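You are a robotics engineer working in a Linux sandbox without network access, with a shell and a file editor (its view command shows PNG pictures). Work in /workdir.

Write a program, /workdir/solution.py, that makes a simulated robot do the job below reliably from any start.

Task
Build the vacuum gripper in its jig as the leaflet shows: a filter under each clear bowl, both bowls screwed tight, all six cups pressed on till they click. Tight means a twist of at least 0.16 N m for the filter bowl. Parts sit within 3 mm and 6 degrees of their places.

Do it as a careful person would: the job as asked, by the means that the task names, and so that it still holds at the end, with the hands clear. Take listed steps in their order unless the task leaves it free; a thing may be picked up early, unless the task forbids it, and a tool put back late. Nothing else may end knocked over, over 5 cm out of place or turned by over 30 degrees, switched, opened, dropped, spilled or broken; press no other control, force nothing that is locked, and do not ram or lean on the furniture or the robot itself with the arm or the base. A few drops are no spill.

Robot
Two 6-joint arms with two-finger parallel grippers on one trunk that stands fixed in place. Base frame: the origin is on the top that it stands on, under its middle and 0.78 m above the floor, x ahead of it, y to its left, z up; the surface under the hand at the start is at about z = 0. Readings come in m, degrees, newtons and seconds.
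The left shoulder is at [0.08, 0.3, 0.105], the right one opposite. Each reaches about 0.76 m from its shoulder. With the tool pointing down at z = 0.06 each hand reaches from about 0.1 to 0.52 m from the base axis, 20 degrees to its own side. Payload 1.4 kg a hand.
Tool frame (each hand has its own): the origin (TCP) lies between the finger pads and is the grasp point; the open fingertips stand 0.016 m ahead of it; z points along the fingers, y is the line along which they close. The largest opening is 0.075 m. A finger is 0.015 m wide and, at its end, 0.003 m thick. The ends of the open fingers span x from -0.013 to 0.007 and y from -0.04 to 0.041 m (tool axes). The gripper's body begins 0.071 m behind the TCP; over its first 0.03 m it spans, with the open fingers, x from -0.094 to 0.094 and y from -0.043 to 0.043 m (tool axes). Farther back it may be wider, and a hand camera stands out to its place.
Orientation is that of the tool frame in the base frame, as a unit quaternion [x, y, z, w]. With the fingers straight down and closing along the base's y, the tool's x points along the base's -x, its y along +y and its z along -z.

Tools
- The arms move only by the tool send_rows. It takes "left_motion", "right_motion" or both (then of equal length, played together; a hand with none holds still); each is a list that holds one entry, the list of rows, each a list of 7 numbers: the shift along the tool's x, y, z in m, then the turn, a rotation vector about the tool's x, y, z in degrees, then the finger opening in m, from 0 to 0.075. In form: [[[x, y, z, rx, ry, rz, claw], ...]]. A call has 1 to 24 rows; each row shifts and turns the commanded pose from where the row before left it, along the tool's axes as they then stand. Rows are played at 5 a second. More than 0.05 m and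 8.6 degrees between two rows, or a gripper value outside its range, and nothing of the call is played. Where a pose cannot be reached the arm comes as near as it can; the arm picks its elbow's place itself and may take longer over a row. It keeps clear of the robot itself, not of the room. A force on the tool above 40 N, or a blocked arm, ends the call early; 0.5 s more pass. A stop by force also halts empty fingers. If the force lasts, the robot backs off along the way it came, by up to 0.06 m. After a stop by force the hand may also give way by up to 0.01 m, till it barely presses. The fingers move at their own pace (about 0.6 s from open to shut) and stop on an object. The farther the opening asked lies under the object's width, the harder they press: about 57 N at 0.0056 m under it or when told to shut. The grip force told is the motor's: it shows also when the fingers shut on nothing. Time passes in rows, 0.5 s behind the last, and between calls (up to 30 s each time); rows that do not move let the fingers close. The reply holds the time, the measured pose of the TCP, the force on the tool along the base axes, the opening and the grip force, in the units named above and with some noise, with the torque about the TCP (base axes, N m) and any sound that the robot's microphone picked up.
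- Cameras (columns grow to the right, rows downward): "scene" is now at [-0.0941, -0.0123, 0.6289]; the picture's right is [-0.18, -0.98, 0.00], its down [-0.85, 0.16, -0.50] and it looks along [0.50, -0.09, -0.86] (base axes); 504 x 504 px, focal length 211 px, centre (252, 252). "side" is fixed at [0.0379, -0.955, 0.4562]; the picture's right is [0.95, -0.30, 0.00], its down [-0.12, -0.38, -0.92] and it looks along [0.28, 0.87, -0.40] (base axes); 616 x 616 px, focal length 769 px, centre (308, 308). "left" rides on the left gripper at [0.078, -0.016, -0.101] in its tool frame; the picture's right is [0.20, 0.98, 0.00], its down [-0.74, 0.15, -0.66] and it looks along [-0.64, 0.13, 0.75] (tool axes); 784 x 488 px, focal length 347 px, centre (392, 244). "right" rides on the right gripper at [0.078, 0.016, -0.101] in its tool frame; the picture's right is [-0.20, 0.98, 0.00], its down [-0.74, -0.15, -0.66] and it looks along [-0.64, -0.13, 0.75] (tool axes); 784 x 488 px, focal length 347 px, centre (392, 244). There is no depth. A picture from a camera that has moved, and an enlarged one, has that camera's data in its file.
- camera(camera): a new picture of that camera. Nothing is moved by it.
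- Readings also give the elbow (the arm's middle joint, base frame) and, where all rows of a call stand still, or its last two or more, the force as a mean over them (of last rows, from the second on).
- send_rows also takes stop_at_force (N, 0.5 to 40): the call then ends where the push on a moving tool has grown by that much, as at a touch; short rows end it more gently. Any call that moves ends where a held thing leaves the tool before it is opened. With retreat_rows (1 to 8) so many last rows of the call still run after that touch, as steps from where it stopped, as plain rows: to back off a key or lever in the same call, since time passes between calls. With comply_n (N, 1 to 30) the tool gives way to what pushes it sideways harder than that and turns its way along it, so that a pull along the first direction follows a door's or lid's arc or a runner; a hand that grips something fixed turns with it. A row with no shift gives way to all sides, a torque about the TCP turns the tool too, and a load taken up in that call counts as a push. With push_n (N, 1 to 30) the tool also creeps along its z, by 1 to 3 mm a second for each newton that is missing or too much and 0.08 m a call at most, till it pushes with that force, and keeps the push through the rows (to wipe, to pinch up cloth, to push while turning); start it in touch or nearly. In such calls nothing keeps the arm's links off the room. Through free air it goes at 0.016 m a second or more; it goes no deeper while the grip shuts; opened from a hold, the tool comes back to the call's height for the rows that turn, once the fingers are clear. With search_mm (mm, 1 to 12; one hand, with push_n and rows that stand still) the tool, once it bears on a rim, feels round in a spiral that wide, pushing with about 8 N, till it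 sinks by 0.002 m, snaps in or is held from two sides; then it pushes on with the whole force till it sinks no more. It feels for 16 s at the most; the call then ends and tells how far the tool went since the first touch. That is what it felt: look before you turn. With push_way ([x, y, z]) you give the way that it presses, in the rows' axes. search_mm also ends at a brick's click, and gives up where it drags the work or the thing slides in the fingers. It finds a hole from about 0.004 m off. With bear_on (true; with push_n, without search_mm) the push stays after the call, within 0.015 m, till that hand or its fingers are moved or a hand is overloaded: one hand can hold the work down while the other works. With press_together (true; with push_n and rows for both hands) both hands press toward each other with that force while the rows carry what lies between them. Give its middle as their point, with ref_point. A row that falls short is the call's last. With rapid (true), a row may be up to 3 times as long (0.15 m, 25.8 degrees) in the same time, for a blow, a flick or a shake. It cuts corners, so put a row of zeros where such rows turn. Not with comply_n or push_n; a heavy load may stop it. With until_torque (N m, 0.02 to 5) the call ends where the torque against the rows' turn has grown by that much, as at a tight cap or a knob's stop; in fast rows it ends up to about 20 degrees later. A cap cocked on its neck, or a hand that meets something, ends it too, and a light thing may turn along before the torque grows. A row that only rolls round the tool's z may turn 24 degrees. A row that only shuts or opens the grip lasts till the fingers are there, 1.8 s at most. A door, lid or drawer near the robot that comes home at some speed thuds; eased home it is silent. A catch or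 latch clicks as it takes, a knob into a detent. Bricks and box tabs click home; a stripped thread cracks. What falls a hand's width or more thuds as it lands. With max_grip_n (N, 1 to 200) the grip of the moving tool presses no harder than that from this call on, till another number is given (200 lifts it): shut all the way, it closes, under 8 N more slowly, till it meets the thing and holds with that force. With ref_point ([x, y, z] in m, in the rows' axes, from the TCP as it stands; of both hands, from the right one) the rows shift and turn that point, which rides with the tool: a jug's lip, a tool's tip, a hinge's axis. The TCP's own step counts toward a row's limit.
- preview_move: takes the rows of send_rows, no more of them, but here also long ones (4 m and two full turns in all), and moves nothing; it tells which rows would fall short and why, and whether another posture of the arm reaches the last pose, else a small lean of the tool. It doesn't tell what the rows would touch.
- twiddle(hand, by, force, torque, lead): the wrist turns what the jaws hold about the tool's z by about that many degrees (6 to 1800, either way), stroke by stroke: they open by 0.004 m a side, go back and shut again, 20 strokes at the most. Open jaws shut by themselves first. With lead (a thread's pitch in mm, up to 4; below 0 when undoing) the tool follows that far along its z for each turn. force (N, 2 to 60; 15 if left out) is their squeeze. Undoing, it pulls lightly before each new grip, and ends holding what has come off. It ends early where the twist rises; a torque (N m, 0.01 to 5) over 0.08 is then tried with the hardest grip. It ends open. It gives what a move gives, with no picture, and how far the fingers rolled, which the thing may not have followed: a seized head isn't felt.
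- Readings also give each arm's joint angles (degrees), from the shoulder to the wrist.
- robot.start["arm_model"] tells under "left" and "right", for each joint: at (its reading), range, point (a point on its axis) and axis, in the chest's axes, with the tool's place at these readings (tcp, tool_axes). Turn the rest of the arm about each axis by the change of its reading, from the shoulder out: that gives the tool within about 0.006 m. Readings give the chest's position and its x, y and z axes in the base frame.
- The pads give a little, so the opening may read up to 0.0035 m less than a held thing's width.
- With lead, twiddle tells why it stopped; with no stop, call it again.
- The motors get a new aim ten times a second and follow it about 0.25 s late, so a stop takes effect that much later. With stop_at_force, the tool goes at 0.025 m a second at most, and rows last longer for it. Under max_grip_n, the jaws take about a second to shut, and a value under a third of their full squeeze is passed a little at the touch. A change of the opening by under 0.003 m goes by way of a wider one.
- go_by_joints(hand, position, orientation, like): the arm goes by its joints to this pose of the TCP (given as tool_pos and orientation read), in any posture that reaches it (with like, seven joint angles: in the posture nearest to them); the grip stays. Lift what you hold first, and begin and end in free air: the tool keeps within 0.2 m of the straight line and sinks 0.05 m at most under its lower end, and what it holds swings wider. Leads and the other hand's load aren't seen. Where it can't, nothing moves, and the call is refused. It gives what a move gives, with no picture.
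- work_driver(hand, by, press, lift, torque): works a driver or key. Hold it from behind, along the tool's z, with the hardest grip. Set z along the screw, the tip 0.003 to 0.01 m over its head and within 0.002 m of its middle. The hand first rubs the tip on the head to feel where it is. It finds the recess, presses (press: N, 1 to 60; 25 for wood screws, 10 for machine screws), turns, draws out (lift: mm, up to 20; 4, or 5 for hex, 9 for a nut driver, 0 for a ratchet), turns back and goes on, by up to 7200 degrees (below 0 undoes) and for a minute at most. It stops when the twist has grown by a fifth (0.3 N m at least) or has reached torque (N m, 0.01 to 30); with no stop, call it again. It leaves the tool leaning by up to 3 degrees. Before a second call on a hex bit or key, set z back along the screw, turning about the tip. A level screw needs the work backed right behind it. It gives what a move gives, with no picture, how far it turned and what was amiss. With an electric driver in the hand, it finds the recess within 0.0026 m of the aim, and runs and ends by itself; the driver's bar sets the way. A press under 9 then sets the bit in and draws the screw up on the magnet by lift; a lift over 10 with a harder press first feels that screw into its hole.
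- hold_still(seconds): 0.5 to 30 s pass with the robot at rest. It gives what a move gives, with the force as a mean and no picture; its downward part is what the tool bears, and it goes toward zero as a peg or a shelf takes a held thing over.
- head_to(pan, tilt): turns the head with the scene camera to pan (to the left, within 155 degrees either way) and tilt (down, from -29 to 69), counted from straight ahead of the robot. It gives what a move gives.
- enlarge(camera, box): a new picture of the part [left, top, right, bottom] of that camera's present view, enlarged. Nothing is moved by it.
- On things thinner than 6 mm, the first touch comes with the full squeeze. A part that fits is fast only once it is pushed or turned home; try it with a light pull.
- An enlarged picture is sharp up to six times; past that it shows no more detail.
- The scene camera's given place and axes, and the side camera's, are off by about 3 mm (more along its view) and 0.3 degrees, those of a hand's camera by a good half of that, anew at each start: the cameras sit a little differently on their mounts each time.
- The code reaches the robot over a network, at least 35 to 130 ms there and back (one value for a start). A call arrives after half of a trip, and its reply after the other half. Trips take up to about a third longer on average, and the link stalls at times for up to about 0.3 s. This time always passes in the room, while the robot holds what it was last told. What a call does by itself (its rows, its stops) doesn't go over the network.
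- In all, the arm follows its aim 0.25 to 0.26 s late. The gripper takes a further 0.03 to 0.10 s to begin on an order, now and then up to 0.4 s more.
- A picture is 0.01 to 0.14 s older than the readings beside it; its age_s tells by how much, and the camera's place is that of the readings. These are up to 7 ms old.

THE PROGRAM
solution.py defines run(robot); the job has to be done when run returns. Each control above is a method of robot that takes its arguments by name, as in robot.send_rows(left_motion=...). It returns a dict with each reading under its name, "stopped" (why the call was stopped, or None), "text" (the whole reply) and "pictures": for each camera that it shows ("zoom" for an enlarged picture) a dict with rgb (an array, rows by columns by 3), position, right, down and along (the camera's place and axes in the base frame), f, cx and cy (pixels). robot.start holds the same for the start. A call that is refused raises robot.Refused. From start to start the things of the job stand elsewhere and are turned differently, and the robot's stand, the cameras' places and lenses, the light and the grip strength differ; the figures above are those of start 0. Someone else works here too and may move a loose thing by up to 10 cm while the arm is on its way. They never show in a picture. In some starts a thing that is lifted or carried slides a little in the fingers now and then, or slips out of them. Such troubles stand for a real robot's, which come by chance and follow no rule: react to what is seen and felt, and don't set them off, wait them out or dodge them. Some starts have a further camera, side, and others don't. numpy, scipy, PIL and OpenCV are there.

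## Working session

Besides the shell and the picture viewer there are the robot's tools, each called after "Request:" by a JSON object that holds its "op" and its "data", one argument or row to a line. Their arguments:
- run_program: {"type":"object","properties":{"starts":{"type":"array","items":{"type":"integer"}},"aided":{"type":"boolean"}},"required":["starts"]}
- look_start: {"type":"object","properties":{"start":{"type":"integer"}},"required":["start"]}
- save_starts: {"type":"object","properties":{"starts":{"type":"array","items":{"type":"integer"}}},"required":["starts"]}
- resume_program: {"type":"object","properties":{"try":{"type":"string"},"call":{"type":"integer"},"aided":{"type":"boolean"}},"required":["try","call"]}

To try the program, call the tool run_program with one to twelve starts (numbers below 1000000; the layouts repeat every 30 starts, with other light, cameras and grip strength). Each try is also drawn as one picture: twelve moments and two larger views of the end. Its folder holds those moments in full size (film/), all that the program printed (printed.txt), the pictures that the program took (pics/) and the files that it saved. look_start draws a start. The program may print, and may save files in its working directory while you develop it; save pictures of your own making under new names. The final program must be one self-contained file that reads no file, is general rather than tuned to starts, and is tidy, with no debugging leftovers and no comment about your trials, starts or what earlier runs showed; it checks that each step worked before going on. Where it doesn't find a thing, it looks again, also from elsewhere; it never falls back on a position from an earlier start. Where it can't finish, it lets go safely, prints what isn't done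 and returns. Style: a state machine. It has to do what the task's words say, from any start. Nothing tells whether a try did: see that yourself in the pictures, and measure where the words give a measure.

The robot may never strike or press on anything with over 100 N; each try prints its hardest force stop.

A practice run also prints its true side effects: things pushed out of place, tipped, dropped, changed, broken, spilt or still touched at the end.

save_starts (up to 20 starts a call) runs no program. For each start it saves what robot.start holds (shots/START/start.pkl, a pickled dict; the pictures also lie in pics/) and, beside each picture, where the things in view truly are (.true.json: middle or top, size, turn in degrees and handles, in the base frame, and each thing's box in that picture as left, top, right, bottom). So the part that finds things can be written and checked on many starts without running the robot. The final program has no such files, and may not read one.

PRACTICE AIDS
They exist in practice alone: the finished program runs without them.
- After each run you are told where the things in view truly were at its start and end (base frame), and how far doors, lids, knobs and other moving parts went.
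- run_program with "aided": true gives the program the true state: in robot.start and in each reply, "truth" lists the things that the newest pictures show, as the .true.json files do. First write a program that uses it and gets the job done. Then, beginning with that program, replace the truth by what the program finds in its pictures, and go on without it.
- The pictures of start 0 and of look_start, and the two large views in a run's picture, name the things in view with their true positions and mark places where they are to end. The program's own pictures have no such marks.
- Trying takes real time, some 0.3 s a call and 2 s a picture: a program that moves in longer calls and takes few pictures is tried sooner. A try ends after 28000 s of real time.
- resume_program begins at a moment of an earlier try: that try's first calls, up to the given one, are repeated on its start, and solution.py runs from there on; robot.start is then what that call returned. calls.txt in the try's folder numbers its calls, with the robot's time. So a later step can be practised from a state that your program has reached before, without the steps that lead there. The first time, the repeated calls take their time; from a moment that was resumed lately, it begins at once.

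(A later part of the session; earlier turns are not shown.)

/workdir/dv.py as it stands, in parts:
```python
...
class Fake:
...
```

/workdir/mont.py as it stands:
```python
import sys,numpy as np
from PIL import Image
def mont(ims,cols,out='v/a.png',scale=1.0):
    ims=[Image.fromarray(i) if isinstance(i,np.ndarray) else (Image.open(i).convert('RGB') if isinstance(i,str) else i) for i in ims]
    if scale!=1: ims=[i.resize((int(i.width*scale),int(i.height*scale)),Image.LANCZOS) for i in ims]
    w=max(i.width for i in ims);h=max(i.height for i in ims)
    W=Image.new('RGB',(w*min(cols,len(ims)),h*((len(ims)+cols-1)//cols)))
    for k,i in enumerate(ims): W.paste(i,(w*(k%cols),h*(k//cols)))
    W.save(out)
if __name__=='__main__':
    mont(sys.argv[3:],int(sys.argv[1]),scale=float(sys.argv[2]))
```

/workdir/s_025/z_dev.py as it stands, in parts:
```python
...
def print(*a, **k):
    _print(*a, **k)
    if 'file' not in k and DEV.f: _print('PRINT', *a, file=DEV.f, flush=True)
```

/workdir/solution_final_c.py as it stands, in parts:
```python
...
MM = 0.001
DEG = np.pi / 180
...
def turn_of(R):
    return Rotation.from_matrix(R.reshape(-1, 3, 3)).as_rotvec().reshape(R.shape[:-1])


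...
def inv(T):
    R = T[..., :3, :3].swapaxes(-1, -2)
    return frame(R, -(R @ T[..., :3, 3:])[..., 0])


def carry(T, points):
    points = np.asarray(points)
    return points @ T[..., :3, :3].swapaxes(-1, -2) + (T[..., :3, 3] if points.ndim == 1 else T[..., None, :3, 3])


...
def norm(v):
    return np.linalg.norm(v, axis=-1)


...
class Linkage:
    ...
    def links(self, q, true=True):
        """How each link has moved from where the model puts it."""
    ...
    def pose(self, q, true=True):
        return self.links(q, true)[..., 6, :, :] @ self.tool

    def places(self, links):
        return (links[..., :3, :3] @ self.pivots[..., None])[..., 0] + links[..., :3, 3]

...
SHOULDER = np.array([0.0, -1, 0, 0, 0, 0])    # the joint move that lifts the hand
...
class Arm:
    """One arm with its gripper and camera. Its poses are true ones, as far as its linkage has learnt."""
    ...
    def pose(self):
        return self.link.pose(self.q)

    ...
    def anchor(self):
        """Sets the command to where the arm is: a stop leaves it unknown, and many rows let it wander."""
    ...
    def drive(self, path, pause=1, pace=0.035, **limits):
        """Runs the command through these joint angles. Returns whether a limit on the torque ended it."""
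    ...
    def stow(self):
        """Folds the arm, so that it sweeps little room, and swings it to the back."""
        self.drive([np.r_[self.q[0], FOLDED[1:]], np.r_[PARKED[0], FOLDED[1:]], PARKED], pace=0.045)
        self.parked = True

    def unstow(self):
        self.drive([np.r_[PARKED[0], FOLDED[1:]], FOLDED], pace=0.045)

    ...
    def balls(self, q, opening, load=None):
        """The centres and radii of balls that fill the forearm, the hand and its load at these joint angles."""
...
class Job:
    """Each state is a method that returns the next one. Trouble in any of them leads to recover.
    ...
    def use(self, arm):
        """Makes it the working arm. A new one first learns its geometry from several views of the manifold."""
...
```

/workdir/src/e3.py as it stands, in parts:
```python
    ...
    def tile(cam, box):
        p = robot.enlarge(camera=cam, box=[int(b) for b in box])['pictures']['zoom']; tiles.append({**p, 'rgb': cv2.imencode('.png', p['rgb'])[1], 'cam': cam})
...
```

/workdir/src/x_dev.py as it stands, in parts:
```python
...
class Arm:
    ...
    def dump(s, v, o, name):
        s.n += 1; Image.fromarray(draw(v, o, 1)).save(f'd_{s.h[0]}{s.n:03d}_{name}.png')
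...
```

```bash
cd /workdir && for s in 121 125 129 131 152 156; do echo "=== $s"; grep -E "PRINT|chosen" runs/028_start$s/log.txt | sed -e 's/   chosen/ch/' -e 's/PRINT //' | cut -c1-130 | awk '{k=$0; if(k==p){c++} else {if(p!="") print (c>1? c"x ":"") p; c=1; p=k}} END{print (c>1? c"x ":"") p}' | head -26; done
```

```text
=== 121
ch small cup right cost 32.26 grip 50 7.0 [197.08 224.57  26.  ] -> Part [ 178.02 -450.     19.74] [1.   0.   0.05]
ch small cup right cost 18.81 grip -130 11.5 [ 194.89 -449.9    20.63] -> Part [ 240. -300.   43.] [-0. -0. -1.]
set_down: no free path for the right arm
stood on its head: small cup
ch large cup right cost 28.33 grip 50 7.0 [203.44 149.26  26.  ] -> Part [ 183.02 -461.98   24.33] [0.7  0.7  0.08]
ch large cup right cost 18.68 grip -130 11.5 [ 194.74 -449.87   25.67] -> Part [ 240. -300.   43.] [-0. -0. -1.]
set_down: no free path for the right arm
ch large cup right cost 17.15 grip -130 11.5 [ 196.12 -450.01   25.67] -> Part [ 240. -300.   43.] [-0. -0. -1.]
fetch: the fingers missed the large cup
ch large cup right cost 20.59 grip -130 11.5 [ 202.65 -447.56   25.67] -> Part [195. 250.  43.] [-0. -0. -1.]
fetch: the fingers missed the large cup
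ch large cup right cost 20.46 grip -130 11.5 [ 202.8  -447.05   25.67] -> Part [195. 250.  43.] [-0. -0. -1.]
fetch: the fingers missed the large cup
ch large cup right cost 21.33 grip -130 11.5 [ 202.62 -447.71   25.67] -> Part [195. 250.  43.] [-0. -0. -1.]
fetch: the fingers missed the large cup
ch large cup right cost 20.66 grip -130 11.5 [ 202.56 -447.38   25.67] -> Part [195. 250.  43.] [-0. -0. -1.]
fetch: the fingers missed the large cup
ch large cup right cost 20.7 grip -130 11.5 [ 202.75 -447.32   25.67] -> Part [195. 250.  43.] [-0. -0. -1.]
fetch: the fingers missed the large cup
ch large cup right cost 18.96 grip 140 11.5 [ 202.32 -447.2    25.67] -> Part [195. 100.  43.] [-0. -0. -1.]
fetch: no free path for the right arm
ch large cup right cost 20.32 grip -130 11.5 [ 202.56 -447.36   25.67] -> Part [195. 250.  43.] [-0. -0. -1.]
fetch: the fingers missed the large cup
ch large cup right cost 20.93 grip -130 11.5 [ 202.56 -447.26   25.67] -> Part [195. 250.  43.] [-0. -0. -1.]
fetch: the fingers missed the large cup
ch large cup right cost 20.69 grip -130 11.5 [ 202.66 -447.37   25.67] -> Part [195. 250.  43.] [-0. -0. -1.]
=== 125
ch small cup right cost 36.4 grip -40 11.5 [ 479.03 -205.04   17.  ] -> Part [240.   266.98  19.74] [-0.   -1.    0.05]
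fetch: no room for the right hand at the small cup's place
ch small cup right cost 38.57 grip -40 11.5 [ 479.94 -205.04   17.  ] -> Part [240.   266.98  19.74] [-0.   -1.    0.05]
13x set_down: the small cup met something on the way down
ch small cup right cost 32.03 grip -40 11.5 [ 329.83 -450.9    26.  ] -> Part [240.   266.98  19.74] [-0.   -1.    0.05]
4x set_down: the small cup met something on the way down
ch small cup right cost 32.03 grip -40 11.5 [ 330.06 -450.57   26.  ] -> Part [240.   266.98  19.74] [-0.   -1.    0.05]
set_down: the small cup met something on the way down
ch small cup right cost 32.03 grip -40 11.5 [ 330.35 -450.83   26.  ] -> Part [240.   266.98  19.74] [-0.   -1.    0.05]
2x set_down: the small cup met something on the way down
ch small cup right cost 32.07 grip -40 11.5 [ 374.58 -449.95   26.  ] -> Part [240.   266.98  19.74] [-0.   -1.    0.05]
set_down: the small cup met something on the way down
ch small cup right cost 32.07 grip -40 11.5 [ 374.49 -450.58   26.  ] -> Part [240.   266.98  19.74] [-0.   -1.    0.05]
2x set_down: the small cup met something on the way down
Not done: filter, filter, bowl, bowl, small cup, small cup, large cup, large cup, large cup, large cup
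=== 129
ch small cup right cost 45.74 grip 50 11.5 [257.46 200.79  26.  ] -> Part [ 252.   -262.     19.74] [-0.71  0.71  0.05]
ch small cup right cost 33.92 grip -100 11.5 [ 240.52 -250.59   20.63] -> Part [223.02 150.    19.74] [1.   0.   0.05]
ch small cup left cost 20.01 grip -130 11.5 [240.23 150.44  20.63] -> Part [ 240. -250.   43.] [-0. -0. -1.]
2x set_down: the small cup met something on the way down
set_down: no room for the left hand at the small cup's place
stood on its head: small cup
ch large cup right cost 29.35 grip -40 7.0 [ 341.86 -370.74   26.  ] -> Part [240.   266.95  24.33] [-0.   -1.    0.08]
ch large cup left cost 20.08 grip -130 11.5 [240.61 250.69  25.67] -> Part [ 240. -250.   43.] [-0. -0. -1.]
set_down: the large cup met something on the way down
ch large cup left cost 19.37 grip -130 11.5 [239.67 248.88  25.67] -> Part [ 240. -250.   43.] [-0. -0. -1.]
set_down: the large cup met something on the way down
stood on its head: large cup
ch small cup right cost 54.04 grip -160 11.5 [287.21 149.47  26.  ] -> Part [ 375. -400.   43.] [-0. -0. -1.]
turning small cup axis z -1.0 -> Part -1.0
ch small cup right cost 37.32 grip 140 11.5 [ 374.18 -400.4    26.  ] -> Part [223.02 150.    19.74] [1.   0.   0.05]
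turning small cup axis z -1.0 -> Part 0.1
set_down: no room for the right hand at the small cup's place
ch small cup right cost 38.17 grip 140 11.5 [239.62 150.5   26.  ] -> Part [228.   238.    19.74] [0.71 0.71 0.05]
turning small cup axis z -1.0 -> Part 0.1
set_down: no room for the right hand at the small cup's place
ch small cup right cost 39.37 grip 140 11.5 [239.8  150.93  26.  ] -> Part [228.   238.    19.74] [0.71 0.71 0.05]
turning small cup axis z -1.0 -> Part 0.1
set_down: no room for the right hand at the small cup's place
ch small cup right cost 49.79 grip -170 11.5 [ 375.09 -249.79   26.  ] -> Part [240. 150.  43.] [-0. -0. -1.]
turning small cup axis z -1.0 -> Part -1.0
ch small cup right cost 39.41 grip 140 11.5 [238.74 148.66  26.  ] -> Part [228.   238.    19.74] [0.71 0.71 0.05]
=== 131
ch small cup right cost 44.65 grip 50 7.0 [255.47 161.11  26.  ] -> Part [ 178.02 -500.     19.74] [1.   0.   0.05]
fetch: the small cup is not where it was seen
ch small cup right cost 34.4 grip 50 7.0 [255.57 160.71  26.  ] -> Part [ 178.02 -500.     19.74] [1.   0.   0.05]
fetch: the small cup is not where it was seen
ch small cup right cost 37.48 grip 50 7.0 [255.47 160.76  26.  ] -> Part [ 178.02 -500.     19.74] [1.   0.   0.05]
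fetch: the small cup is not where it was seen
ch small cup right cost 34.56 grip -40 11.5 [ 186.66 -378.36   26.  ] -> Part [195.   216.98  19.74] [-0.   -1.    0.05]
fetch: the fingers missed the small cup
ch small cup right cost 33.78 grip 50 7.0 [255.74 161.44  26.  ] -> Part [ 178.02 -500.     19.74] [1.   0.   0.05]
fetch: the small cup is not where it was seen
ch small cup right cost 33.92 grip 50 7.0 [255.93 161.1   26.  ] -> Part [ 178.02 -500.     19.74] [1.   0.   0.05]
fetch: the small cup is not where it was seen
ch small cup right cost 33.78 grip 50 7.0 [255.73 161.32  26.  ] -> Part [ 178.02 -500.     19.74] [1.   0.   0.05]
fetch: the small cup is not where it was seen
ch small cup right cost 33.78 grip 50 7.0 [255.79 160.76  26.  ] -> Part [ 178.02 -500.     19.74] [1.   0.   0.05]
fetch: the small cup is not where it was seen
ch small cup right cost 46.78 grip 50 7.0 [255.66 160.73  26.  ] -> Part [ 178.02 -500.     19.74] [1.   0.   0.05]
fetch: the small cup is not where it was seen
ch small cup right cost 35.31 grip 50 7.0 [255.24 160.58  26.  ] -> Part [ 178.02 -500.     19.74] [1.   0.   0.05]
fetch: the small cup is not where it was seen
ch small cup right cost 33.77 grip 50 7.0 [255.54 161.22  26.  ] -> Part [ 178.02 -500.     19.74] [1.   0.   0.05]
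fetch: the small cup is not where it was seen
ch small cup right cost 46.78 grip 50 7.0 [255.17 160.67  26.  ] -> Part [ 178.02 -500.     19.74] [1.   0.   0.05]
fetch: the small cup is not where it was seen
ch small cup right cost 46.7 grip 50 7.0 [255.84 160.38  26.  ] -> Part [ 178.02 -500.     19.74] [1.   0.   0.05]
fetch: the small cup is not where it was seen
=== 152
ch small cup right cost 45.1 grip -40 11.5 [ 270.77 -307.43   26.  ] -> Part [207.   162.    19.74] [-0.71 -0.71  0.05]
cannot flip small cup
ch large cup right cost 44.69 grip -40 7.0 [ 351.82 -442.29   26.  ] -> Part [296.98 161.98  24.33] [-0.7  -0.7   0.08]
ch large cup left cost 40.13 grip 90 11.5 [284.22 150.71  25.67] -> Part [223.05 100.    24.33] [1.   0.   0.08]
ch large cup right cost 25.44 grip 140 11.5 [240.09 100.44  25.67] -> Part [ 195. -250.   43.] [-0. -0. -1.]
set_down: the large cup met something on the way down
ch large cup right cost 24.63 grip 140 11.5 [240.34 100.55  25.67] -> Part [ 195. -250.   43.] [-0. -0. -1.]
set_down: the large cup met something on the way down
ch large cup right cost 24.5 grip 140 11.5 [241.1  100.67  25.67] -> Part [ 195. -250.   43.] [-0. -0. -1.]
set_down: the large cup met something on the way down
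ch large cup right cost 25.07 grip 140 11.5 [240.3   99.72  25.67] -> Part [ 195. -250.   43.] [-0. -0. -1.]
set_down: the large cup met something on the way down
set_down: no room for the right hand at the large cup's place
stood on its head: large cup
ch small cup right cost 14.77 grip -40 11.5 [191.5  148.2   20.63] -> Seat [230.67 -73.05  72.94] [-0.  0.  1.]
turning small cup axis z 0.1 -> Seat 1.0
A small cup is on and has clicked.
ch large cup right cost 35.4 grip 140 11.5 [ 286.74 -396.94   26.  ] -> Part [223.05 150.    24.33] [1.   0.   0.08]
turning large cup axis z -1.0 -> Part 0.1
ch large cup left cost 15.07 grip 80 7.0 [240.42 150.53  25.67] -> Seat [ 231.15 -181.05   72.94] [-0.  0.  1.]
turning large cup axis z 0.1 -> Seat 1.0
A large cup is on and has clicked.
=== 156
ch small cup right cost 34.69 grip -40 11.5 [ 201.36 -375.07   26.  ] -> Part [195.   266.98  19.74] [-0.   -1.    0.05]
fetch: the fingers missed the small cup
ch small cup right cost 35.38 grip -40 11.5 [ 201.15 -374.93   26.  ] -> Part [195.   266.98  19.74] [-0.   -1.    0.05]
fetch: the fingers missed the small cup
ch small cup right cost 35.39 grip -40 11.5 [ 201.4  -374.95   26.  ] -> Part [195.   266.98  19.74] [-0.   -1.    0.05]
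fetch: the fingers missed the small cup
ch small cup right cost 35.38 grip -40 11.5 [ 201.23 -375.16   26.  ] -> Part [195.   266.98  19.74] [-0.   -1.    0.05]
fetch: the fingers missed the small cup
ch small cup left cost 45.93 grip 50 11.5 [253.   167.34  26.  ] -> Part [195.   333.02  10.74] [0.   1.   0.05]
set_down: no free path for the left arm
ch small cup right cost 34.76 grip -40 11.5 [ 201.36 -374.77   26.  ] -> Part [195.   266.98  19.74] [-0.   -1.    0.05]
fetch: the fingers missed the small cup
ch small cup right cost 31.39 grip -40 11.5 [ 201.45 -375.1    26.  ] -> Part [195.   266.98  19.74] [-0.   -1.    0.05]
fetch: the fingers missed the small cup
ch small cup right cost 30.95 grip -40 11.5 [ 201.53 -375.28   26.  ] -> Part [195.   266.98  19.74] [-0.   -1.    0.05]
fetch: the fingers missed the small cup
ch small cup right cost 30.96 grip -40 11.5 [ 201.61 -374.83   26.  ] -> Part [195.   266.98  19.74] [-0.   -1.    0.05]
fetch: the fingers missed the small cup
ch small cup right cost 30.96 grip -40 11.5 [ 201.46 -374.81   26.  ] -> Part [195.   266.98  19.74] [-0.   -1.    0.05]
fetch: the fingers missed the small cup
ch small cup right cost 30.96 grip -40 11.5 [ 201.53 -374.99   26.  ] -> Part [195.   266.98  19.74] [-0.   -1.    0.05]
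fetch: the fingers missed the small cup
ch small cup right cost 30.96 grip -40 11.5 [ 201.38 -374.6    26.  ] -> Part [195.   266.98  19.74] [-0.   -1.    0.05]
fetch: the fingers missed the small cup
ch small cup right cost 30.96 grip -40 11.5 [ 201.43 -374.82   26.  ] -> Part [195.   266.98  19.74] [-0.   -1.    0.05]
fetch: the fingers missed the small cup
```

```bash
cd /workdir && grep -n -m1 -B12 -A6 "fingers missed" runs/028_start156/log.txt; echo; grep -n -m1 -B6 -A2 "not where" runs/028_start131/log.txt; grep -n -m1 -B8 -A2 "fingers missed" runs/028_start131/log.txt; grep -n -m2 -B8 -A1 "fingers missed" runs/028_start121/log.txt; cat mj.py sheet.py; ls runs/028_start156 | grep -v '^d[0-9]'; sed -n 1,60p s/b_see.py | grep -n -A22 "class Kind"
```

```text
46-== _head_choose right t=97.0 real=69 cpu=11
47-   chosen small cup right cost 34.69 grip -40 11.5 [ 201.36 -375.07   26.  ] -> Part [195.   266.98  19.74] [-0.   -1.    0.05]
48-== fetch right t=97.0 real=78 cpu=18
49-   travel 8 18 18
50-   !! 108.2 None ["right hand out of reach, approached as far as the arm can: row 14 (row 14: the arm would meet the robot's body; short by 0.004 m and 2.0 degrees)"]
51-   lag [-2.17  0.15  0.87  0.64 -0.76 -0.77]
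52-   measure d015 small cup score 0.93 hits 0.98 moved [-1.1   0.4   1.33] axis 2.76
53-   !! 110.0 None ["right hand out of reach, approached as far as the arm can: row 1 (row 1: the arm would meet the robot's body; short by 0.006 m and 1.0 degrees)"]
54-   settle 7 [-5.67 -4.5  -8.89]
55-   !! 119.5 None ["right hand out of reach, approached as far as the arm can: row 3 (row 3: the arm would meet the robot's body; short by 0.005 m and 1.0 degrees)"]
56-   !! 121.2 None ["right hand out of reach, approached as far as the arm can: row 6 (row 6: the arm would meet the robot's body; short by 0.005 m and 1.0 degrees)"]
57-   settle 7 [-11.45  -9.71 -36.41]
58:PRINT fetch: the fingers missed the small cup
59-== recover right t=137.7 real=100 cpu=19
60-   !! 141.7 None ['right hand out of reach, approached as far as the arm can: row 4 (row 4: joint 4 at its end (1 is at the shoulder); short by 0.006 m and 0.0 degrees)']
61-== survey right t=141.7 real=102 cpu=19
62-   travel 0 66 66
63-   lag [ 0.19 -0.11 -0.51 -0.18  0.19  0.01]
64-   scan d016 l0.80 l0.78 l0.78 s0.68 b0.65 f0.54 f0.49

47-   chosen small cup right cost 44.65 grip 50 7.0 [255.47 161.11  26.  ] -> Part [ 178.02 -500.     19.74] [1.   0.   0.05]
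48-== fetch right t=96.7 real=80 cpu=21
49-   travel 2 31 44
50-   lag [ 0.18  0.47  0.18 -0.22  0.36 -0.01]
51-   measure d015 small cup score 0.55 hits 0.62 moved [4.91 3.45 7.23] axis 2.25
52-   measure d016 small cup score 0.55 hits 0.63 moved [ 0.12  0.06 -0.04] axis 0.02
53:PRINT fetch: the small cup is not where it was seen
54-== recover right t=111.6 real=89 cpu=23
55-== survey right t=118.0 real=91 cpu=23
152-   measure d053 small cup score 0.9 hits 0.92 moved [-9.    4.28 -3.05] axis 5.77
153-   measure d054 small cup score 0.9 hits 0.96 moved [-0.25  0.5  -0.11] axis 1.98
154-   !! 277.1 None ["right hand out of reach, approached as far as the arm can: row 1 (row 1: the arm would meet the robot's body; short by 0.003 m and 0.0 degrees)"]
155-   !! 278.3 None ["right hand out of reach, approached as far as the arm can: row 3 (row 3: the arm would meet the robot's body; short by 0.005 m and 0.0 degrees)"]
156-   settle 7 [-10.48   1.29 -11.92]
157-   !! 288.2 None ["right hand out of reach, approached as far as the arm can: row 4 (row 4: the arm would meet the robot's body; short by 0.003 m and 0.0 degrees)"]
158-   !! 290.3 None ["right hand out of reach, approached as far as the arm can: row 7 (row 7: the arm would meet the robot's body; short by 0.004 m and 0.0 degrees)"]
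159-   settle 7 [-18.89  -0.6  -32.86]
160:PRINT fetch: the fingers missed the small cup
161-== recover right t=306.4 real=275 cpu=97
162-== survey right t=311.6 real=277 cpu=97
144-   travel 0 25 25
145-   lag [-0.   -0.07 -0.24  0.15  0.36 -0.28]
146-   measure d028 large cup score 0.77 hits 0.68 moved [1.43 3.25 0.2 ] axis 1.37
147-   !! 293.0 None ["right hand out of reach, approached as far as the arm can: row 1 (row 1: the arm would meet the robot's body; short by 0.008 m and 1.0 degrees)"]
148-   !! 293.8 None ["right hand out of reach, approached as far as the arm can: row 1 (row 1: the arm would meet the robot's body; short by 0.004 m and 1.0 degrees)"]
149-   !! 294.8 None ["right hand out of reach, approached as far as the arm can: row 2 (row 2: the arm would meet the robot's body; short by 0.004 m and 0.0 degrees)"]
150-   settle 7 [  1.26   5.67 -12.58]
151-   settle 7 [  0.46   5.22 -15.54]
152:PRINT fetch: the fingers missed the large cup
153-== recover right t=317.0 real=252 cpu=49
--
177-== fetch right t=355.6 real=284 cpu=61
178-   travel 0 25 25
179-   lag [-0.15 -0.16  0.51 -0.5  -0.51  0.2 ]
180-   measure d036 large cup score 0.75 hits 0.69 moved [-4.03 -2.95  0.62] axis 1.36
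181-   settle 1 [-0.32 -0.87 -0.14]
182-   !! 366.2 None ["right hand out of reach, approached as far as the arm can: row 1 (row 1: the arm would meet the robot's body; short by 0.004 m and 0.0 degrees)"]
183-   !! 367.4 None ["right hand out of reach, approached as far as the arm can: row 3 (row 3: the arm would meet the robot's body; short by 0.004 m and 0.0 degrees)"]
184-   settle 7 [ -2.32  -6.33 -32.23]
185:PRINT fetch: the fingers missed the large cup
186-== recover right t=383.2 real=297 cpu=62
import sys,glob
from PIL import Image
d=glob.glob(f'/workdir/runs/*{sys.argv[1]}')[-1];fs=[glob.glob(f'{d}/d{int(n):03d}_*.jpg')[0] for n in sys.argv[2:]]
W=Image.new('RGB',(1100,343*((len(fs)+1)//2)))
for i,f in enumerate(fs): m=Image.open(f);m.thumbnail((550,343));W.paste(m,(i%2*550,i//2*343))
W.save('/workdir/v/a.png')
import sys
from PIL import Image,ImageDraw
def sheet(files,out,w=420,cols=3):
    h=int(w*0.7);S=Image.new('RGB',(w*cols,h*((len(files)+cols-1)//cols)))
    for i,f in enumerate(files):
        im=Image.open(f).convert('RGB');im.thumbnail((w,h));ImageDraw.Draw(im).text((4,4),f.split('/')[1][4:]+' '+f.split('/')[-1],fill=(255,255,0));S.paste(im,(i%cols*w,i//cols*h))
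    S.save(out)
if __name__=='__main__': sheet(sys.argv[2:],sys.argv[1])
calls.txt
film
film.png
log.txt
pics
printed.txt
solution.py
26:class Kind:
27-    """A sort of loose part. Its frame has the origin in its foot and z along its axis. Heights of seats are over the table."""
28-    name: str
29-    colour: str
30-    pieces: list
31-    radius: float
32-    height: float
33-    hold: float
34-    lean: float
35-    seats: list
36-    seated: float
37-    mouth: float
38-
39-    @property
40-    def middle(self):
41-        return UP * self.height / 2
42-
43-
44-FILTER = Kind('filter', 'white', [Piece('white', 0, 8.6, 0.5, 9.1), Piece('white', 0.5, 9.1, 27.5, 9.1), Piece('white:top', 27.5, 9.1, 28, 8.6),
45-                                  Piece('hole', 27.5, 3.95, 27.5, 3.95, faces=1), Piece('hole', 0.5, 3.95, 0.5, 3.95, faces=-1)],
46-              0.009, 0.028, 0.019, 0.0, [(0, 54), (0, -54)], 0.0487, 0.062)
47-BOWL = Kind('bowl', 'clear', [Piece('black', 0, 16.4, 11.4, 16.4), Piece('clear', 11.4, 15.55, 41, 15.55), Piece('clear', 41, 15.55, 44.3, 12.9)],
48-            0.0163, 0.044, 0.027, 0.0, [(0, 54), (0, -54)], 0.039, 0.077)
```

```bash
cd /workdir && cat s/b_see.py | sed -n 1,110p; cat s/c_link.py
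```

```text
# ---------------------------------------------------------------- the kit, as round or six-sided pieces

class Piece:
    """An upright frustum, given in mm. One with no height is a hole's mouth, seen only from the way it faces."""

    def __init__(self, stuff, z0, r0, z1, r1, xy=(0, 0), sides=36, faces=0):
        self.stuff, self.faces = stuff, faces
        self.xy, self.z = np.array(xy) * MM, (z0 * MM, z1 * MM)
        ring = direction(np.arange(sides) * 2 * np.pi / sides, 0.0)
        self.corners = (np.vstack([ring * r0 + UP * z0, ring * r1 + UP * z1]) + [*xy, 0]) * MM


def cup_pieces(colour, neck, waist, fold, lip, hole):
    pieces = [Piece(colour + ':neck', 0, neck, 11.2, neck), Piece(colour + ':lip', 28.8, waist, 33.3, lip),
              Piece(colour + ':rim', 33.3, lip, 34, lip), Piece('hole', 29.6, hole, 29.6, hole, faces=1),
              Piece('hole', 0, hole, 0, hole, faces=-1)]
    for name, foot, z, top, below in ((':low', 11.2, 15.9, 20.1, neck), (':high', 20.1, 24.4, 28.8, waist)):
        pieces += [Piece(colour + name, foot, below, z - 0.5, fold), Piece(colour + name, z - 0.5, fold, z + 0.5, fold),
                   Piece(colour + name, z + 0.5, fold, top, waist)]
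    return pieces


@dataclass(eq=False)
class Kind:
    """A sort of loose part. Its frame has the origin in its foot and z along its axis. Heights of seats are over the table."""
    name: str
    colour: str
    pieces: list
    radius: float
    height: float
    hold: float
    lean: float
    seats: list
    seated: float
    mouth: float

    @property
    def middle(self):
        return UP * self.height / 2


FILTER = Kind('filter', 'white', [Piece('white', 0, 8.6, 0.5, 9.1), Piece('white', 0.5, 9.1, 27.5, 9.1), Piece('white:top', 27.5, 9.1, 28, 8.6),
                                  Piece('hole', 27.5, 3.95, 27.5, 3.95, faces=1), Piece('hole', 0.5, 3.95, 0.5, 3.95, faces=-1)],
              0.009, 0.028, 0.019, 0.0, [(0, 54), (0, -54)], 0.0487, 0.062)
BOWL = Kind('bowl', 'clear', [Piece('black', 0, 16.4, 11.4, 16.4), Piece('clear', 11.4, 15.55, 41, 15.55), Piece('clear', 41, 15.55, 44.3, 12.9)],
            0.0163, 0.044, 0.027, 0.0, [(0, 54), (0, -54)], 0.039, 0.077)
SMALL = Kind('small cup', 'red', cup_pieces('red', 7, 8.2, 11.45, 12.5, 3.25), 0.0125, 0.034, 0.022, 3 * DEG,
             [(36, 0), (-36, 0)], 0.073, 0.083)
LARGE = Kind('large cup', 'blue', cup_pieces('blue', 9, 11.7, 16.45, 18, 4.5), 0.018, 0.034, 0.022, 4.5 * DEG,
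             [(36, 108), (36, -108), (-36, 108), (-36, -108)], 0.073, 0.083)
KINDS = [FILTER, BOWL, SMALL, LARGE]
BOARD, PLATE = (0.13, 0.4, 0.009), (0.055, 0.13, 0.0391)    # half sizes and top
THREAD, PITCH = 0.006, 0.002    # how far a bowl sinks in all, and in one turn


def manifold_pieces():
    pieces = []
    for kind, neck, barb, tip in ((SMALL, 2.4, 3, 1.7), (LARGE, 3.7, 4.2, 2.95)):
        for xy in kind.seats:
            pieces += [Piece('brass', 39.1, 8.5, 45, 8.5, xy, 6), Piece('steel', 45, 5.4, 68, 5.4, xy), Piece('brass', 68, 8.5, 73, 8.5, xy, 6),
                       Piece('brass', 73, neck, 78, neck, xy), Piece('brass', 78, barb, 83, tip, xy)]
    for xy in FILTER.seats:
        pieces += [Piece('brass', 39.1, 11.25, 48.4, 11.25, xy), Piece('brass', 48.4, 3.4, 62, 3.4, xy)]
    return pieces


MANIFOLD = manifold_pieces()


# ---------------------------------------------------------------- laying models on pictures

def tint(rgb, colour):
    """How surely pixels have that colour, from 0 to 1; None for a colour that has no hue."""
    r, g, b = rgb[..., 0], rgb[..., 1], rgb[..., 2]
    if colour == 'brass':
        return np.clip((g - b) / (g + b + 20) * 2.2 - 0.3, 0, 1) * np.clip((g / (r + 1) - 0.48) * 10, 0, 1)
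    if colour == 'blue':
        return np.clip((b - r) / (b + r + 20) * 4 - 0.6, 0, 1)
    if colour == 'red':
        return np.clip((r - g) / (r + g + 20) * 6 - 0.7, 0, 1)
    return None


def brush(size):
    return np.ones((size, size), np.uint8)


def sample(image, uv):
    flat = uv.reshape(-1, uv.shape[-2], 2).astype(np.float32)
    return cv2.remap(image, flat, None, cv2.INTER_LINEAR, borderMode=cv2.BORDER_REPLICATE).reshape(uv.shape[:-1] + image.shape[2:])


class View:
    """A picture, the pose of its camera, and a mask of what is known to be in the way."""

    def __init__(self, picture, pose=None):
        self.rgb = cv2.GaussianBlur(np.asarray(picture['rgb'])[..., :3].astype(np.float32), (0, 0), 0.8)
        axes = np.array([picture['right'], picture['down'], picture['along']], float).T
        self.pose = frame(turn(turn_of(axes)), picture['position']) if pose is None else pose
        self.f, self.centre = float(picture['f']), np.array([picture['cx'], picture['cy']]) - 0.5
        self.size = np.array(self.rgb.shape[1::-1])
        self.hidden = np.zeros(self.rgb.shape[:2], bool)

    def pixels(self, points):
        """Points in the camera's frame, on the picture."""
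        return self.centre + self.f * points[..., :2] / np.maximum(points[..., 2:], 0.005)

    def project(self, points):


# ---------------------------------------------------------------- the arm's geometry

JOINTS = [0, 1, 3, 4, 5, 6]


class Linkage:
    """An arm's geometry, as it is read and as it truly is; the second is learnt from pictures."""

    def __init__(self, model, chest):
        self.home = np.array(model['at'])[JOINTS] * DEG
        self.limits = np.array(model['range'])[JOINTS] * DEG
        self.limits[2, 0], self.limits[4] = 22 * DEG, (20 * DEG, 160 * DEG)    # keeps the elbow and the wrist bent
        self.points = carry(chest, np.array(model['point'])[JOINTS])
        self.axes = unit(np.array(model['axis'])[JOINTS] @ chest[:3, :3].T)
        self.tool = chest @ frame(turn(turn_of(np.array(model['tool_axes']).T)), model['tcp'])
        self.pivots = np.vstack([self.points, self.tool[:3, 3]])
        self.twists = np.zeros((6, 4, 4))
        self.twists[:, :3, :3] = cross(np.eye(3), self.axes[:, None])
        self.twists[:, :3, 3] = cross(self.points, self.axes)
        self.flaws = np.zeros((7, 6))
        self.bends = np.tile(np.eye(4), (7, 1, 1))
        self.doubt = np.diag(np.tile([2.5 * MM] * 3 + [0.4 * DEG] * 3, 7) ** 2)
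        self.doubt[:3, :3] = np.eye(3) * (6 * MM) ** 2
        for j, axis in enumerate(self.axes):
            self.doubt[6 * j + 3:6 * j + 6, 6 * j + 3:6 * j + 6] += np.outer(axis, axis) * (2.5 * DEG) ** 2

    def links(self, q, true=True):
        """How each link has moved from where the model puts it."""
        T, links = np.eye(4), np.empty(q.shape[:-1] + (7, 4, 4))
        for j in range(7):
            links[..., j, :, :] = T = T @ self.bends[j] if true else T
            if j < 6:
                a, twist = (q[..., j] - self.home[j])[..., None, None], self.twists[j]
                T = T @ (np.eye(4) + np.sin(a) * twist + (1 - np.cos(a)) * (twist @ twist))
        return links

    def pose(self, q, true=True):
        return self.links(q, true)[..., 6, :, :] @ self.tool

    def places(self, links):
        return (links[..., :3, :3] @ self.pivots[..., None])[..., 0] + links[..., :3, 3]

    def jacobian(self, q, true=True):
        links = self.links(q, true)
        axes, places = (links[..., :6, :3, :3] @ self.axes[..., None])[..., 0], self.places(links)
        J = np.concatenate([cross(axes, places[..., 6:, :] - places[..., :6, :]), axes], -1).swapaxes(-1, -2)
        return links[..., 6, :, :] @ self.tool, J

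    def solve(self, goals, seed=None, spare=3 * DEG):
        """Joint angles for each goal, and whether they reach it with that much travel to spare."""
        shape, goals = goals.shape[:-2], goals.reshape(-1, 4, 4)
        q = np.broadcast_to(self.home if seed is None else seed, shape + (6,)).reshape(-1, 6).copy()
        if seed is None:
            bearing = goals[:, :2, 3] - self.points[0, :2]
            q[:, 0] = self.axes[0, 2] * np.arctan2(bearing[:, 1], bearing[:, 0])
        weight = np.array([1, 1, 1, 0.2, 0.2, 0.2])
        left, busy = np.full(len(q), np.inf), np.arange(len(q))
        for step in range(30):
            T, J = self.jacobian(q[busy])
            miss, J = gap(T, goals[busy]) * weight, J * weight[:, None]
            going = (norm(miss) > 2e-5) & ((step < 6) | (norm(miss) < 0.9 * left[busy]))
            left[busy] = norm(miss)
            busy, miss, J = busy[going], miss[going], J[going]
            if not len(busy):
                break
            dq = (J.swapaxes(1, 2) @ np.linalg.solve(J @ J.swapaxes(1, 2) + 1e-5 * np.eye(6), miss[..., None]))[..., 0]
            dq *= np.minimum(1, 0.5 / np.abs(dq).max(1))[:, None]
            q[busy] = np.clip(q[busy] + dq, self.limits[:, 0] + spare, self.limits[:, 1] - spare)
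        return q.reshape(shape + (6,)), (left < 1e-4).reshape(shape)

    def learn(self, q, seen, noise):
        """One Kalman step from a measured tool pose; noise is its 6 x 6 covariance."""
        before = self.flaws.ravel().copy()
        for _ in range(3):
            links = self.links(q)
            places = self.places(links)
            H = np.zeros((6, 42))
            for j, R in enumerate(links[:, :3, :3]):
                H[:3, 6 * j:6 * j + 3] = H[3:, 6 * j + 3:6 * j + 6] = R
                H[:3, 6 * j + 3:6 * j + 6] = cross(R.T, places[6] - places[j]).T
            gain = self.doubt @ H.T @ np.linalg.inv(H @ self.doubt @ H.T + noise)
            miss = gap(links[6] @ self.tool, seen) + H @ (self.flaws.ravel() - before)
            self.flaws = (before + gain @ miss).reshape(7, 6)
            R = turn(self.flaws[:, 3:])
            self.bends = frame(R, self.pivots - (R @ self.pivots[..., None])[..., 0] + self.flaws[:, :3])
        self.doubt = self.doubt - gain @ H @ self.doubt
```

```bash
cd /workdir && for r in 020 021 027 028; do echo "run $r: body $(cat runs/${r}_*/log.txt 2>/dev/null | grep -c "robot's body")  reach $(cat runs/${r}_*/log.txt 2>/dev/null| grep -c 'out of reach')"; done; grep -h "out of reach" runs/02[017]_*/log.txt | sed -e 's/.*(row [0-9]*: //' | sed 's/short by.*//' | sort | uniq -c; grep -l "out of reach" runs/02[017]_*/log.txt; echo; grep -h "settle 7" runs/02[017]_*/log.txt | head -40; grep -h "   settle" runs/02[017]_*/log.txt | wc -l; head -12 runs/028_start156/calls.txt; python mj.py 028_start131 15 16
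```

```text
run 020: body 0  reach 0
run 021: body 0  reach 0
run 027: body 0  reach 0
run 028: body 183  reach 226

   settle 7 [ 2.23  0.75 -1.87]
   settle 7 [ 0.17 -1.3   3.78]
1178
1 0.8 s go_by_joints
2 1.9 s send_rows
3 7.3 s send_rows
4 9.2 s send_rows
5 10.0 s go_by_joints
6 10.9 s send_rows
7 16.3 s send_rows
8 17.4 s send_rows
9 18.6 s head_to
10 18.7 s camera
11 18.7 s enlarge
12 19.1 s enlarge
```

View /workdir/v/a.png

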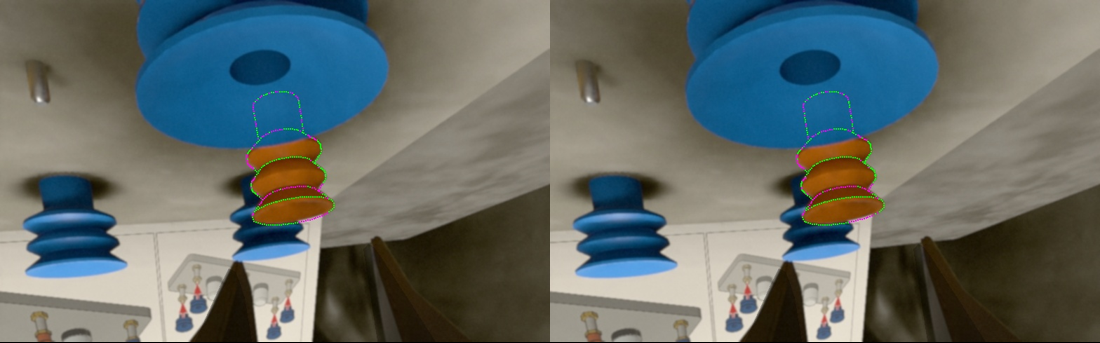

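```bash
cd /workdir && cat build.py && cat > x_body.py <<'EOF'


def run(robot):
    job = Job(robot)
    left, right = job.arms
    for arm in job.arms:
        arm.drive([arm.q + 15 * DEG * SHOULDER], pause=0)
    data = []
    for arm, other in ((right, left), (left, right)):
        other.stow()
        if arm.parked: arm.unstow()
        arm.drive([np.array([0, 10, 80, 60, 90, 0]) * DEG])
        arm.anchor()
        rng = np.random.default_rng(1)
        q = rng.uniform(arm.link.limits[:, 0] + 3 * DEG, arm.link.limits[:, 1] - 3 * DEG, (200000, 6))
        q[:, 0] = rng.uniform(-70, 95, len(q)) * DEG
        T = arm.link.pose(q, False)
        r = norm(T[:, :2, 3] - arm.link.points[0, :2])
        good = (T[:, 2, 3] > 0.015) & (T[:, 2, 3] < 0.12) & (T[:, 2, 2] < 0.15) & (np.abs(T[:, 2, 1]) < 0.25) & (r < 0.27) & (T[:, 0, 3] > 0.08)
        for goal in q[good][:260]:
            path = arm.aim + (goal - arm.aim) * (1 - (1 - np.linspace(0, 1, 25)[:, None]) ** 1.6)
            poses = arm.link.pose(path, False)
            steps = inv(poses[:-1]) @ poses[1:]
            rows = np.c_[steps[:, :3, 3], turn_of(steps[:, :3, :3]) / DEG, np.full(len(steps), 0.045)].round(8).tolist()
            try:
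                text = robot.preview_move(**{f'{arm.side}_motion': [rows]})['text']
            except robot.Refused as e:
                text = 'REFUSED ' + str(e)
            data.append((arm.side, path, text))
    pickle.dump(data, open('body.pkl', 'wb'))
    print(len(data))
EOF
python build.py x_body.py
```

```text
import sys,glob,re
final=len(sys.argv)>1 and sys.argv[1]=='final'
src=''.join(open(f).read() for f in sorted(glob.glob('/workdir/s/[a-y]_*.py')))
if final: src=''.join(l for l in src.splitlines(True) if not l.strip().startswith('DEV.'))
else: src+=open('/workdir/s/z_dev.py').read()+''.join(open(f).read() for f in sys.argv[1:])
compile(src,'solution.py','exec');open('/workdir/solution.py','w').write(src);print(len(src.splitlines()),'lines')
1645 lines
```

Request:
{"op": "run_program", "data": {
  "starts": [156]
}}

```text
start 156: the program ran to its end; ended at 53 s after 534 calls; force stops 0; side effects: none; picture: runs/029_start156/film.png
truly, at the start (base frame, m): filter middle [0.27, 0.039, 0.023], turned 171.0 degrees; filter middle [0.361, -0.435, 0.023], turned -61.0 degrees; filter bowl middle [0.367, 0.089, 0.031], turned -124.0 degrees; filter bowl middle [0.294, -0.473, 0.031], turned -124.0 degrees; large bellows cup middle [0.325, 0.225, 0.026], turned -90.0 degrees; small bellows cup middle [0.254, 0.167, 0.026], turned 90.0 degrees; large bellows cup middle [0.325, 0.145, 0.026], turned -90.0 degrees; large bellows cup middle [0.197, 0.157, 0.026], turned 124.0 degrees; small bellows cup middle [0.201, -0.378, 0.026], turned -16.0 degrees; large bellows cup middle [0.394, -0.224, 0.026], turned 137.0 degrees; gripper leaflet middle [0.501, 0.085, 0.133], turned -91.0 degrees; letter a middle [0.59, -0.464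, 0.072], turned -11.0 degrees; letter r middle [0.591, -0.404, 0.072], turned -101.0 degrees; letter w middle [0.609, -0.534, 0.072], turned -101.0 degrees; gripper manifold middle [0.274, -0.12, 0.046], turned -90.0 degrees; letter box middle [0.616, -0.483, 0.047], turned -102.0 degrees
truly, at the end (base frame, m): filter middle [0.27, 0.039, 0.023], turned 171.0 degrees; filter middle [0.361, -0.435, 0.023], turned -61.0 degrees; filter bowl middle [0.367, 0.089, 0.031], turned -124.0 degrees; filter bowl middle [0.294, -0.473, 0.031], turned -124.0 degrees; large bellows cup middle [0.325, 0.225, 0.026], turned -90.0 degrees; small bellows cup middle [0.254, 0.167, 0.026], turned 90.0 degrees; large bellows cup middle [0.325, 0.145, 0.026], turned -90.0 degrees; large bellows cup middle [0.197, 0.157, 0.026], turned 124.0 degrees; small bellows cup middle [0.201, -0.378, 0.026], turned -16.0 degrees; large bellows cup middle [0.394, -0.224, 0.026], turned 137.0 degrees; gripper leaflet middle [0.501, 0.085, 0.133], turned -91.0 degrees
520
```

```bash
cd /workdir && cp solution_final_c.py solution.py; cat dv.py; python - <<'EOF'
import pickle,re,collections
d=pickle.load(open('runs/029_start156/body.pkl','rb'))
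c=collections.Counter(re.sub(r'[\d.]+','#',t)[:200] for s,p,t in d)
for k,v in c.most_common(12): print(v,repr(k))
print([t for s,p,t in d if 'body' in t][:3])
EOF
```

```text
import pickle,time,json,glob,os,sys
for f in sorted(glob.glob('/workdir/s/[a-z]_*.py')): exec(compile(open(f).read(),f,'exec'))
from mont import mont
from PIL import Image
np.set_printoptions(precision=2,suppress=True,linewidth=200)
def dec(p): return {**p,'rgb':cv2.imdecode(p['rgb'],-1)}
def draw(v,pieces,pose,im=None,col=None,colour=None):
    if im is None: im=(255*(v.rgb/255)**0.7).astype(np.uint8)
    o=outline(pieces,v,inv(v.pose)@pose)
    if not len(o.uv): return im
    off,w=nearest_edges(v,o,2,colour)
    for uv,g in zip(np.round(o.uv).astype(int),(w>0)&(np.abs(off)<1)): im[uv[1]:uv[1]+2,uv[0]:uv[0]+2]=col or((0,255,0) if g else (255,0,255))
    return im
def truth(s):
    T={}
    for f in glob.glob(f'/workdir/shots/{s%30}/pics/*.true.json'):
        for t in json.load(open(f))['things']: T[(t['name'],tuple(t['centre']))]=t
    return list(T.values())
def man_at(s):
    c=[t for t in truth(s) if t['name']=='gripper leaflet'][0]['centre']
    return np.array([0.265 if c[0]<0.52 else 0.315,round((c[1]-0.205+0.02)/0.05)*0.05-0.02,0])
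NAME={'large bellows cup':LARGE,'small bellows cup':SMALL,'filter bowl':BOWL,'filter':FILTER}

def loadv(f):
    d=pickle.load(open(f,'rb'));rgb=cv2.imdecode(d['rgb'],-1)
    v=View(dict(rgb=rgb,right=[1,0,0],down=[0,1,0],along=[0,0,1],position=[0,0,0],f=d['f'],cx=d['centre'][0]+.5,cy=d['centre'][1]+.5),d['pose'])
    v.hidden=np.unpackbits(d['hidden'])[:v.hidden.size].reshape(v.hidden.shape)>0
    return v,d
class Fake:
    Refused=KeyError
    def __init__(s,n): s.start=pickle.load(open(f'/workdir/shots/{n%30}/start.pkl','rb'))
309 'every row is in reach'
11 "right hand would fall short: row #, #, #, #, #, #, #, #, # (row #: the arm would meet the robot's body; short by # m and # degrees; no clear posture reaches the last pose from here)"
11 "left hand would fall short: row #, #, #, #, #, #, #, #, # (row #: the arm would meet the robot's body; short by # m and # degrees; no clear posture reaches the last pose from here)"
10 "right hand would fall short: row #, #, #, #, #, #, # (row #: the arm would meet the robot's body; short by # m and # degrees; no clear posture reaches the last pose from here; it does with the tool tu"
10 "left hand would fall short: row #, #, #, #, #, #, # (row #: the arm would meet the robot's body; short by # m and # degrees; no clear posture reaches the last pose from here)"
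9 "right hand would fall short: row #, #, #, #, #, #, # (row #: the arm would meet the robot's body; short by # m and # degrees; no clear posture reaches the last pose from here)"
8 "left hand would fall short: row #, #, #, #, #, #, # (row #: the arm would meet the robot's body; short by # m and # degrees; no clear posture reaches the last pose from here; it does with the tool tur"
7 "right hand would fall short: row #, #, #, #, #, #, #, #, #, #, # (row #: the arm would meet the robot's body; short by # m and # degrees; no clear posture reaches the last pose from here)"
7 "left hand would fall short: row #, #, #, #, #, #, #, #, #, #, #, # (row #: the arm would meet the robot's body; short by # m and # degrees; no clear posture reaches the last pose from here)"
7 "left hand would fall short: row #, #, #, #, #, #, #, #, #, # (row #: the arm would meet the robot's body; short by # m and # degrees; no clear posture reaches the last pose from here)"
6 "right hand would fall short: row #, #, #, # (row #: the arm would meet the robot's body; short by # m and # degrees; no clear posture reaches the last pose from here; it does with the tool turned by ["
6 "right hand would fall short: row #, #, #, #, #, #, #, #, #, # (row #: the arm would meet the robot's body; short by # m and # degrees; no clear posture reaches the last pose from here)"
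["right hand would fall short: row 15, 16, 17, 18, 19, 20, 21, 22, 23 (row 15: the arm would meet the robot's body; short by 0.014 m and 3.0 degrees; no clear posture reaches the last pose from here)", "right hand would fall short: row 21, 22, 23 (row 21: the arm would meet the robot's body; short by 0.005 m and 0.0 degrees; no clear posture reaches the last pose from here; it does with the tool turned by [-14.0, -3.0, -5.0] degrees about the base axes)", "right hand would fall short: row 13, 14, 15, 16, 17, 18, 19, 20, 21, 22, 23, 24 (row 13: the arm would meet the robot's body; short by 0.01 m and 6.0 degrees; no clear posture reaches the last pose from here)"]
```

```bash
cd /workdir && cat > body_fit.py <<'EOF'
from dv import *
import re
d=pickle.load(open('runs/029_start156/body.pkl','rb'))
R=Fake(156); arms={s:Arm(R,s) for s in('left','right')}
Q=[];Y=[];S=[];E=[]
for s,p,t in d:
    m=re.search(r"\(row (\d+): ([^;]*); short by ([\d.]+) m",t)
    if not m: n=25
    else: n=int(m[1])
    for i in range(1,n): Q.append(p[i]);Y.append(0);S.append(s);E.append(0)
    if m and 'body' in m[2]: Q.append(p[n]);Y.append(1);S.append(s);E.append(float(m[3]))
Q=np.array(Q);Y=np.array(Y);S=np.array(S);E=np.array(E)
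a=arms['right'];q=Q[S=='right'];y=Y[S=='right']
print(a.link.points,a.link.limits/DEG,len(q),y.sum())
c,r=a.balls(q,0.045)
J=a.link.places(a.link.links(q))
def seg(p,A,B):
    u=B-A;t=np.clip(((p-A[:,None])*u[:,None]).sum(-1)/(u*u).sum(-1)[:,None],0,1);return norm(p-A[:,None]-t[...,None]*u[:,None])
base=np.tile(a.link.points[0]*[1,1,0],(len(q),1))
hand=slice(0,-3)
feats=dict(base=(seg(c[:,hand],base,base+[0,0,0.1])-r[hand]).min(1),upper=(seg(c[:,hand],J[:,1],J[:,2])-r[hand]).min(1),fore=(seg(c[:,hand],J[:,2],J[:,3])-r[hand]).min(1),
 wb=(seg(c[:,-3:],base,base+[0,0,0.1])).min(1),wu=seg(c[:,-3:],J[:,1],J[:,2]).min(1))
for k,f in feats.items(): print(k,'bad',np.percentile(f[y==1],[0,10,50,90,100])/MM,'ok',np.percentile(f[y==0],[0,0.3,1,5,50])/MM)
print('q bad',np.percentile(q[y==1],[0,10,50,90,100],axis=0)/DEG)
import matplotlib; matplotlib.use('Agg')
EOF
python body_fit.py 2>&1 | grep -v matplotlib | head -40
```

```text
[[ 0.06 -0.3   0.06]
 [ 0.08 -0.31  0.1 ]
 [ 0.1  -0.33  0.37]
 [ 0.31 -0.47  0.36]
 [ 0.34 -0.49  0.29]
 [ 0.31 -0.47  0.25]] [[-148.  173.]
 [ -88.  118.]
 [  22.  175.]
 [ -88.   88.]
 [  20.  160.]
 [-118.  118.]] 5470 105
base bad [ 32.82  49.56  64.24  80.59 115.46] ok [ 36.77  58.1   61.56  79.28 178.17]
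upper bad [18.46 26.23 40.34 61.46 98.68] ok [ 25.19  35.86  42.21  58.31 141.75]
fore bad [19.08 19.3  21.03 26.78 30.4 ] ok [18.76 19.18 19.26 19.27 19.95]
wb bad [124.25 166.51 206.15 239.66 252.29] ok [108.25 123.89 137.1  175.91 289.6 ]
wu bad [ 76.31 105.58 132.29 146.11 151.57] ok [ 62.62  70.56  78.63 105.35 162.94]
q bad [[-58.92 -80.57 129.42  20.47  37.41 -99.22]
 [-48.23 -58.72 133.42  44.46  48.62 -73.89]
 [ 14.47 -35.25 141.87  63.94  91.75  -7.82]
 [ 65.5   32.51 154.85  77.74 128.62  67.89]
 [ 91.16  59.65 166.75  82.1  149.54 104.99]]
Traceback (most recent call last):
  File "/workdir/body_fit.py", line 25, in <module>
```

```bash
cd /workdir && sed -i '/matplotlib/d' body_fit.py && cat >> body_fit.py <<'EOF'
from scipy.optimize import minimize
im=np.full((500,1000,3),255,np.uint8)
for k,(i,j) in enumerate(((2,3),(2,1))):
    for yy,col in((0,(190,190,190)),(1,(0,0,255))):
        for v in q[y==yy]/DEG: cv2.circle(im,(int(k*500+(v[i]-90)*5),int(250-v[j]*2.5)),2,col,-1)
cv2.imwrite('v/a.png',im)
# distance of each hand ball to shoulder point / base segment
T=a.link.pose(q)
L=a.link.links(q)
best=[]
for name,(A,B) in dict(base=(base,base+[0,0,0.1]),upper=(J[:,1],J[:,2])).items():
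    D=seg(c,A,B)-r
    for b in range(len(r)):
        th=np.percentile(D[y==1,b],97); best.append(((D[y==0,b]<th).sum(),name,b,th,carry(inv(T[0]),c[0,b])))
for b in sorted(best,key=lambda b:b[0])[:6]: print(b)
EOF
python body_fit.py | tail -6
```

```text
(np.int64(649), 'base', 67, np.float64(0.15349259055643927), array([-0.01, -0.  , -0.08]))
(np.int64(653), 'base', 68, np.float64(0.15381550459914), array([-0.01,  0.03, -0.08]))
(np.int64(755), 'base', 82, np.float64(0.14560230994645218), array([ 0.02, -0.  , -0.12]))
(np.int64(765), 'upper', 67, np.float64(0.14024177000759572), array([-0.01, -0.  , -0.08]))
(np.int64(797), 'upper', 68, np.float64(0.1433561867405545), array([-0.01,  0.03, -0.08]))
(np.int64(798), 'base', 71, np.float64(0.17415438359712668), array([-0.03,  0.03, -0.08]))
```

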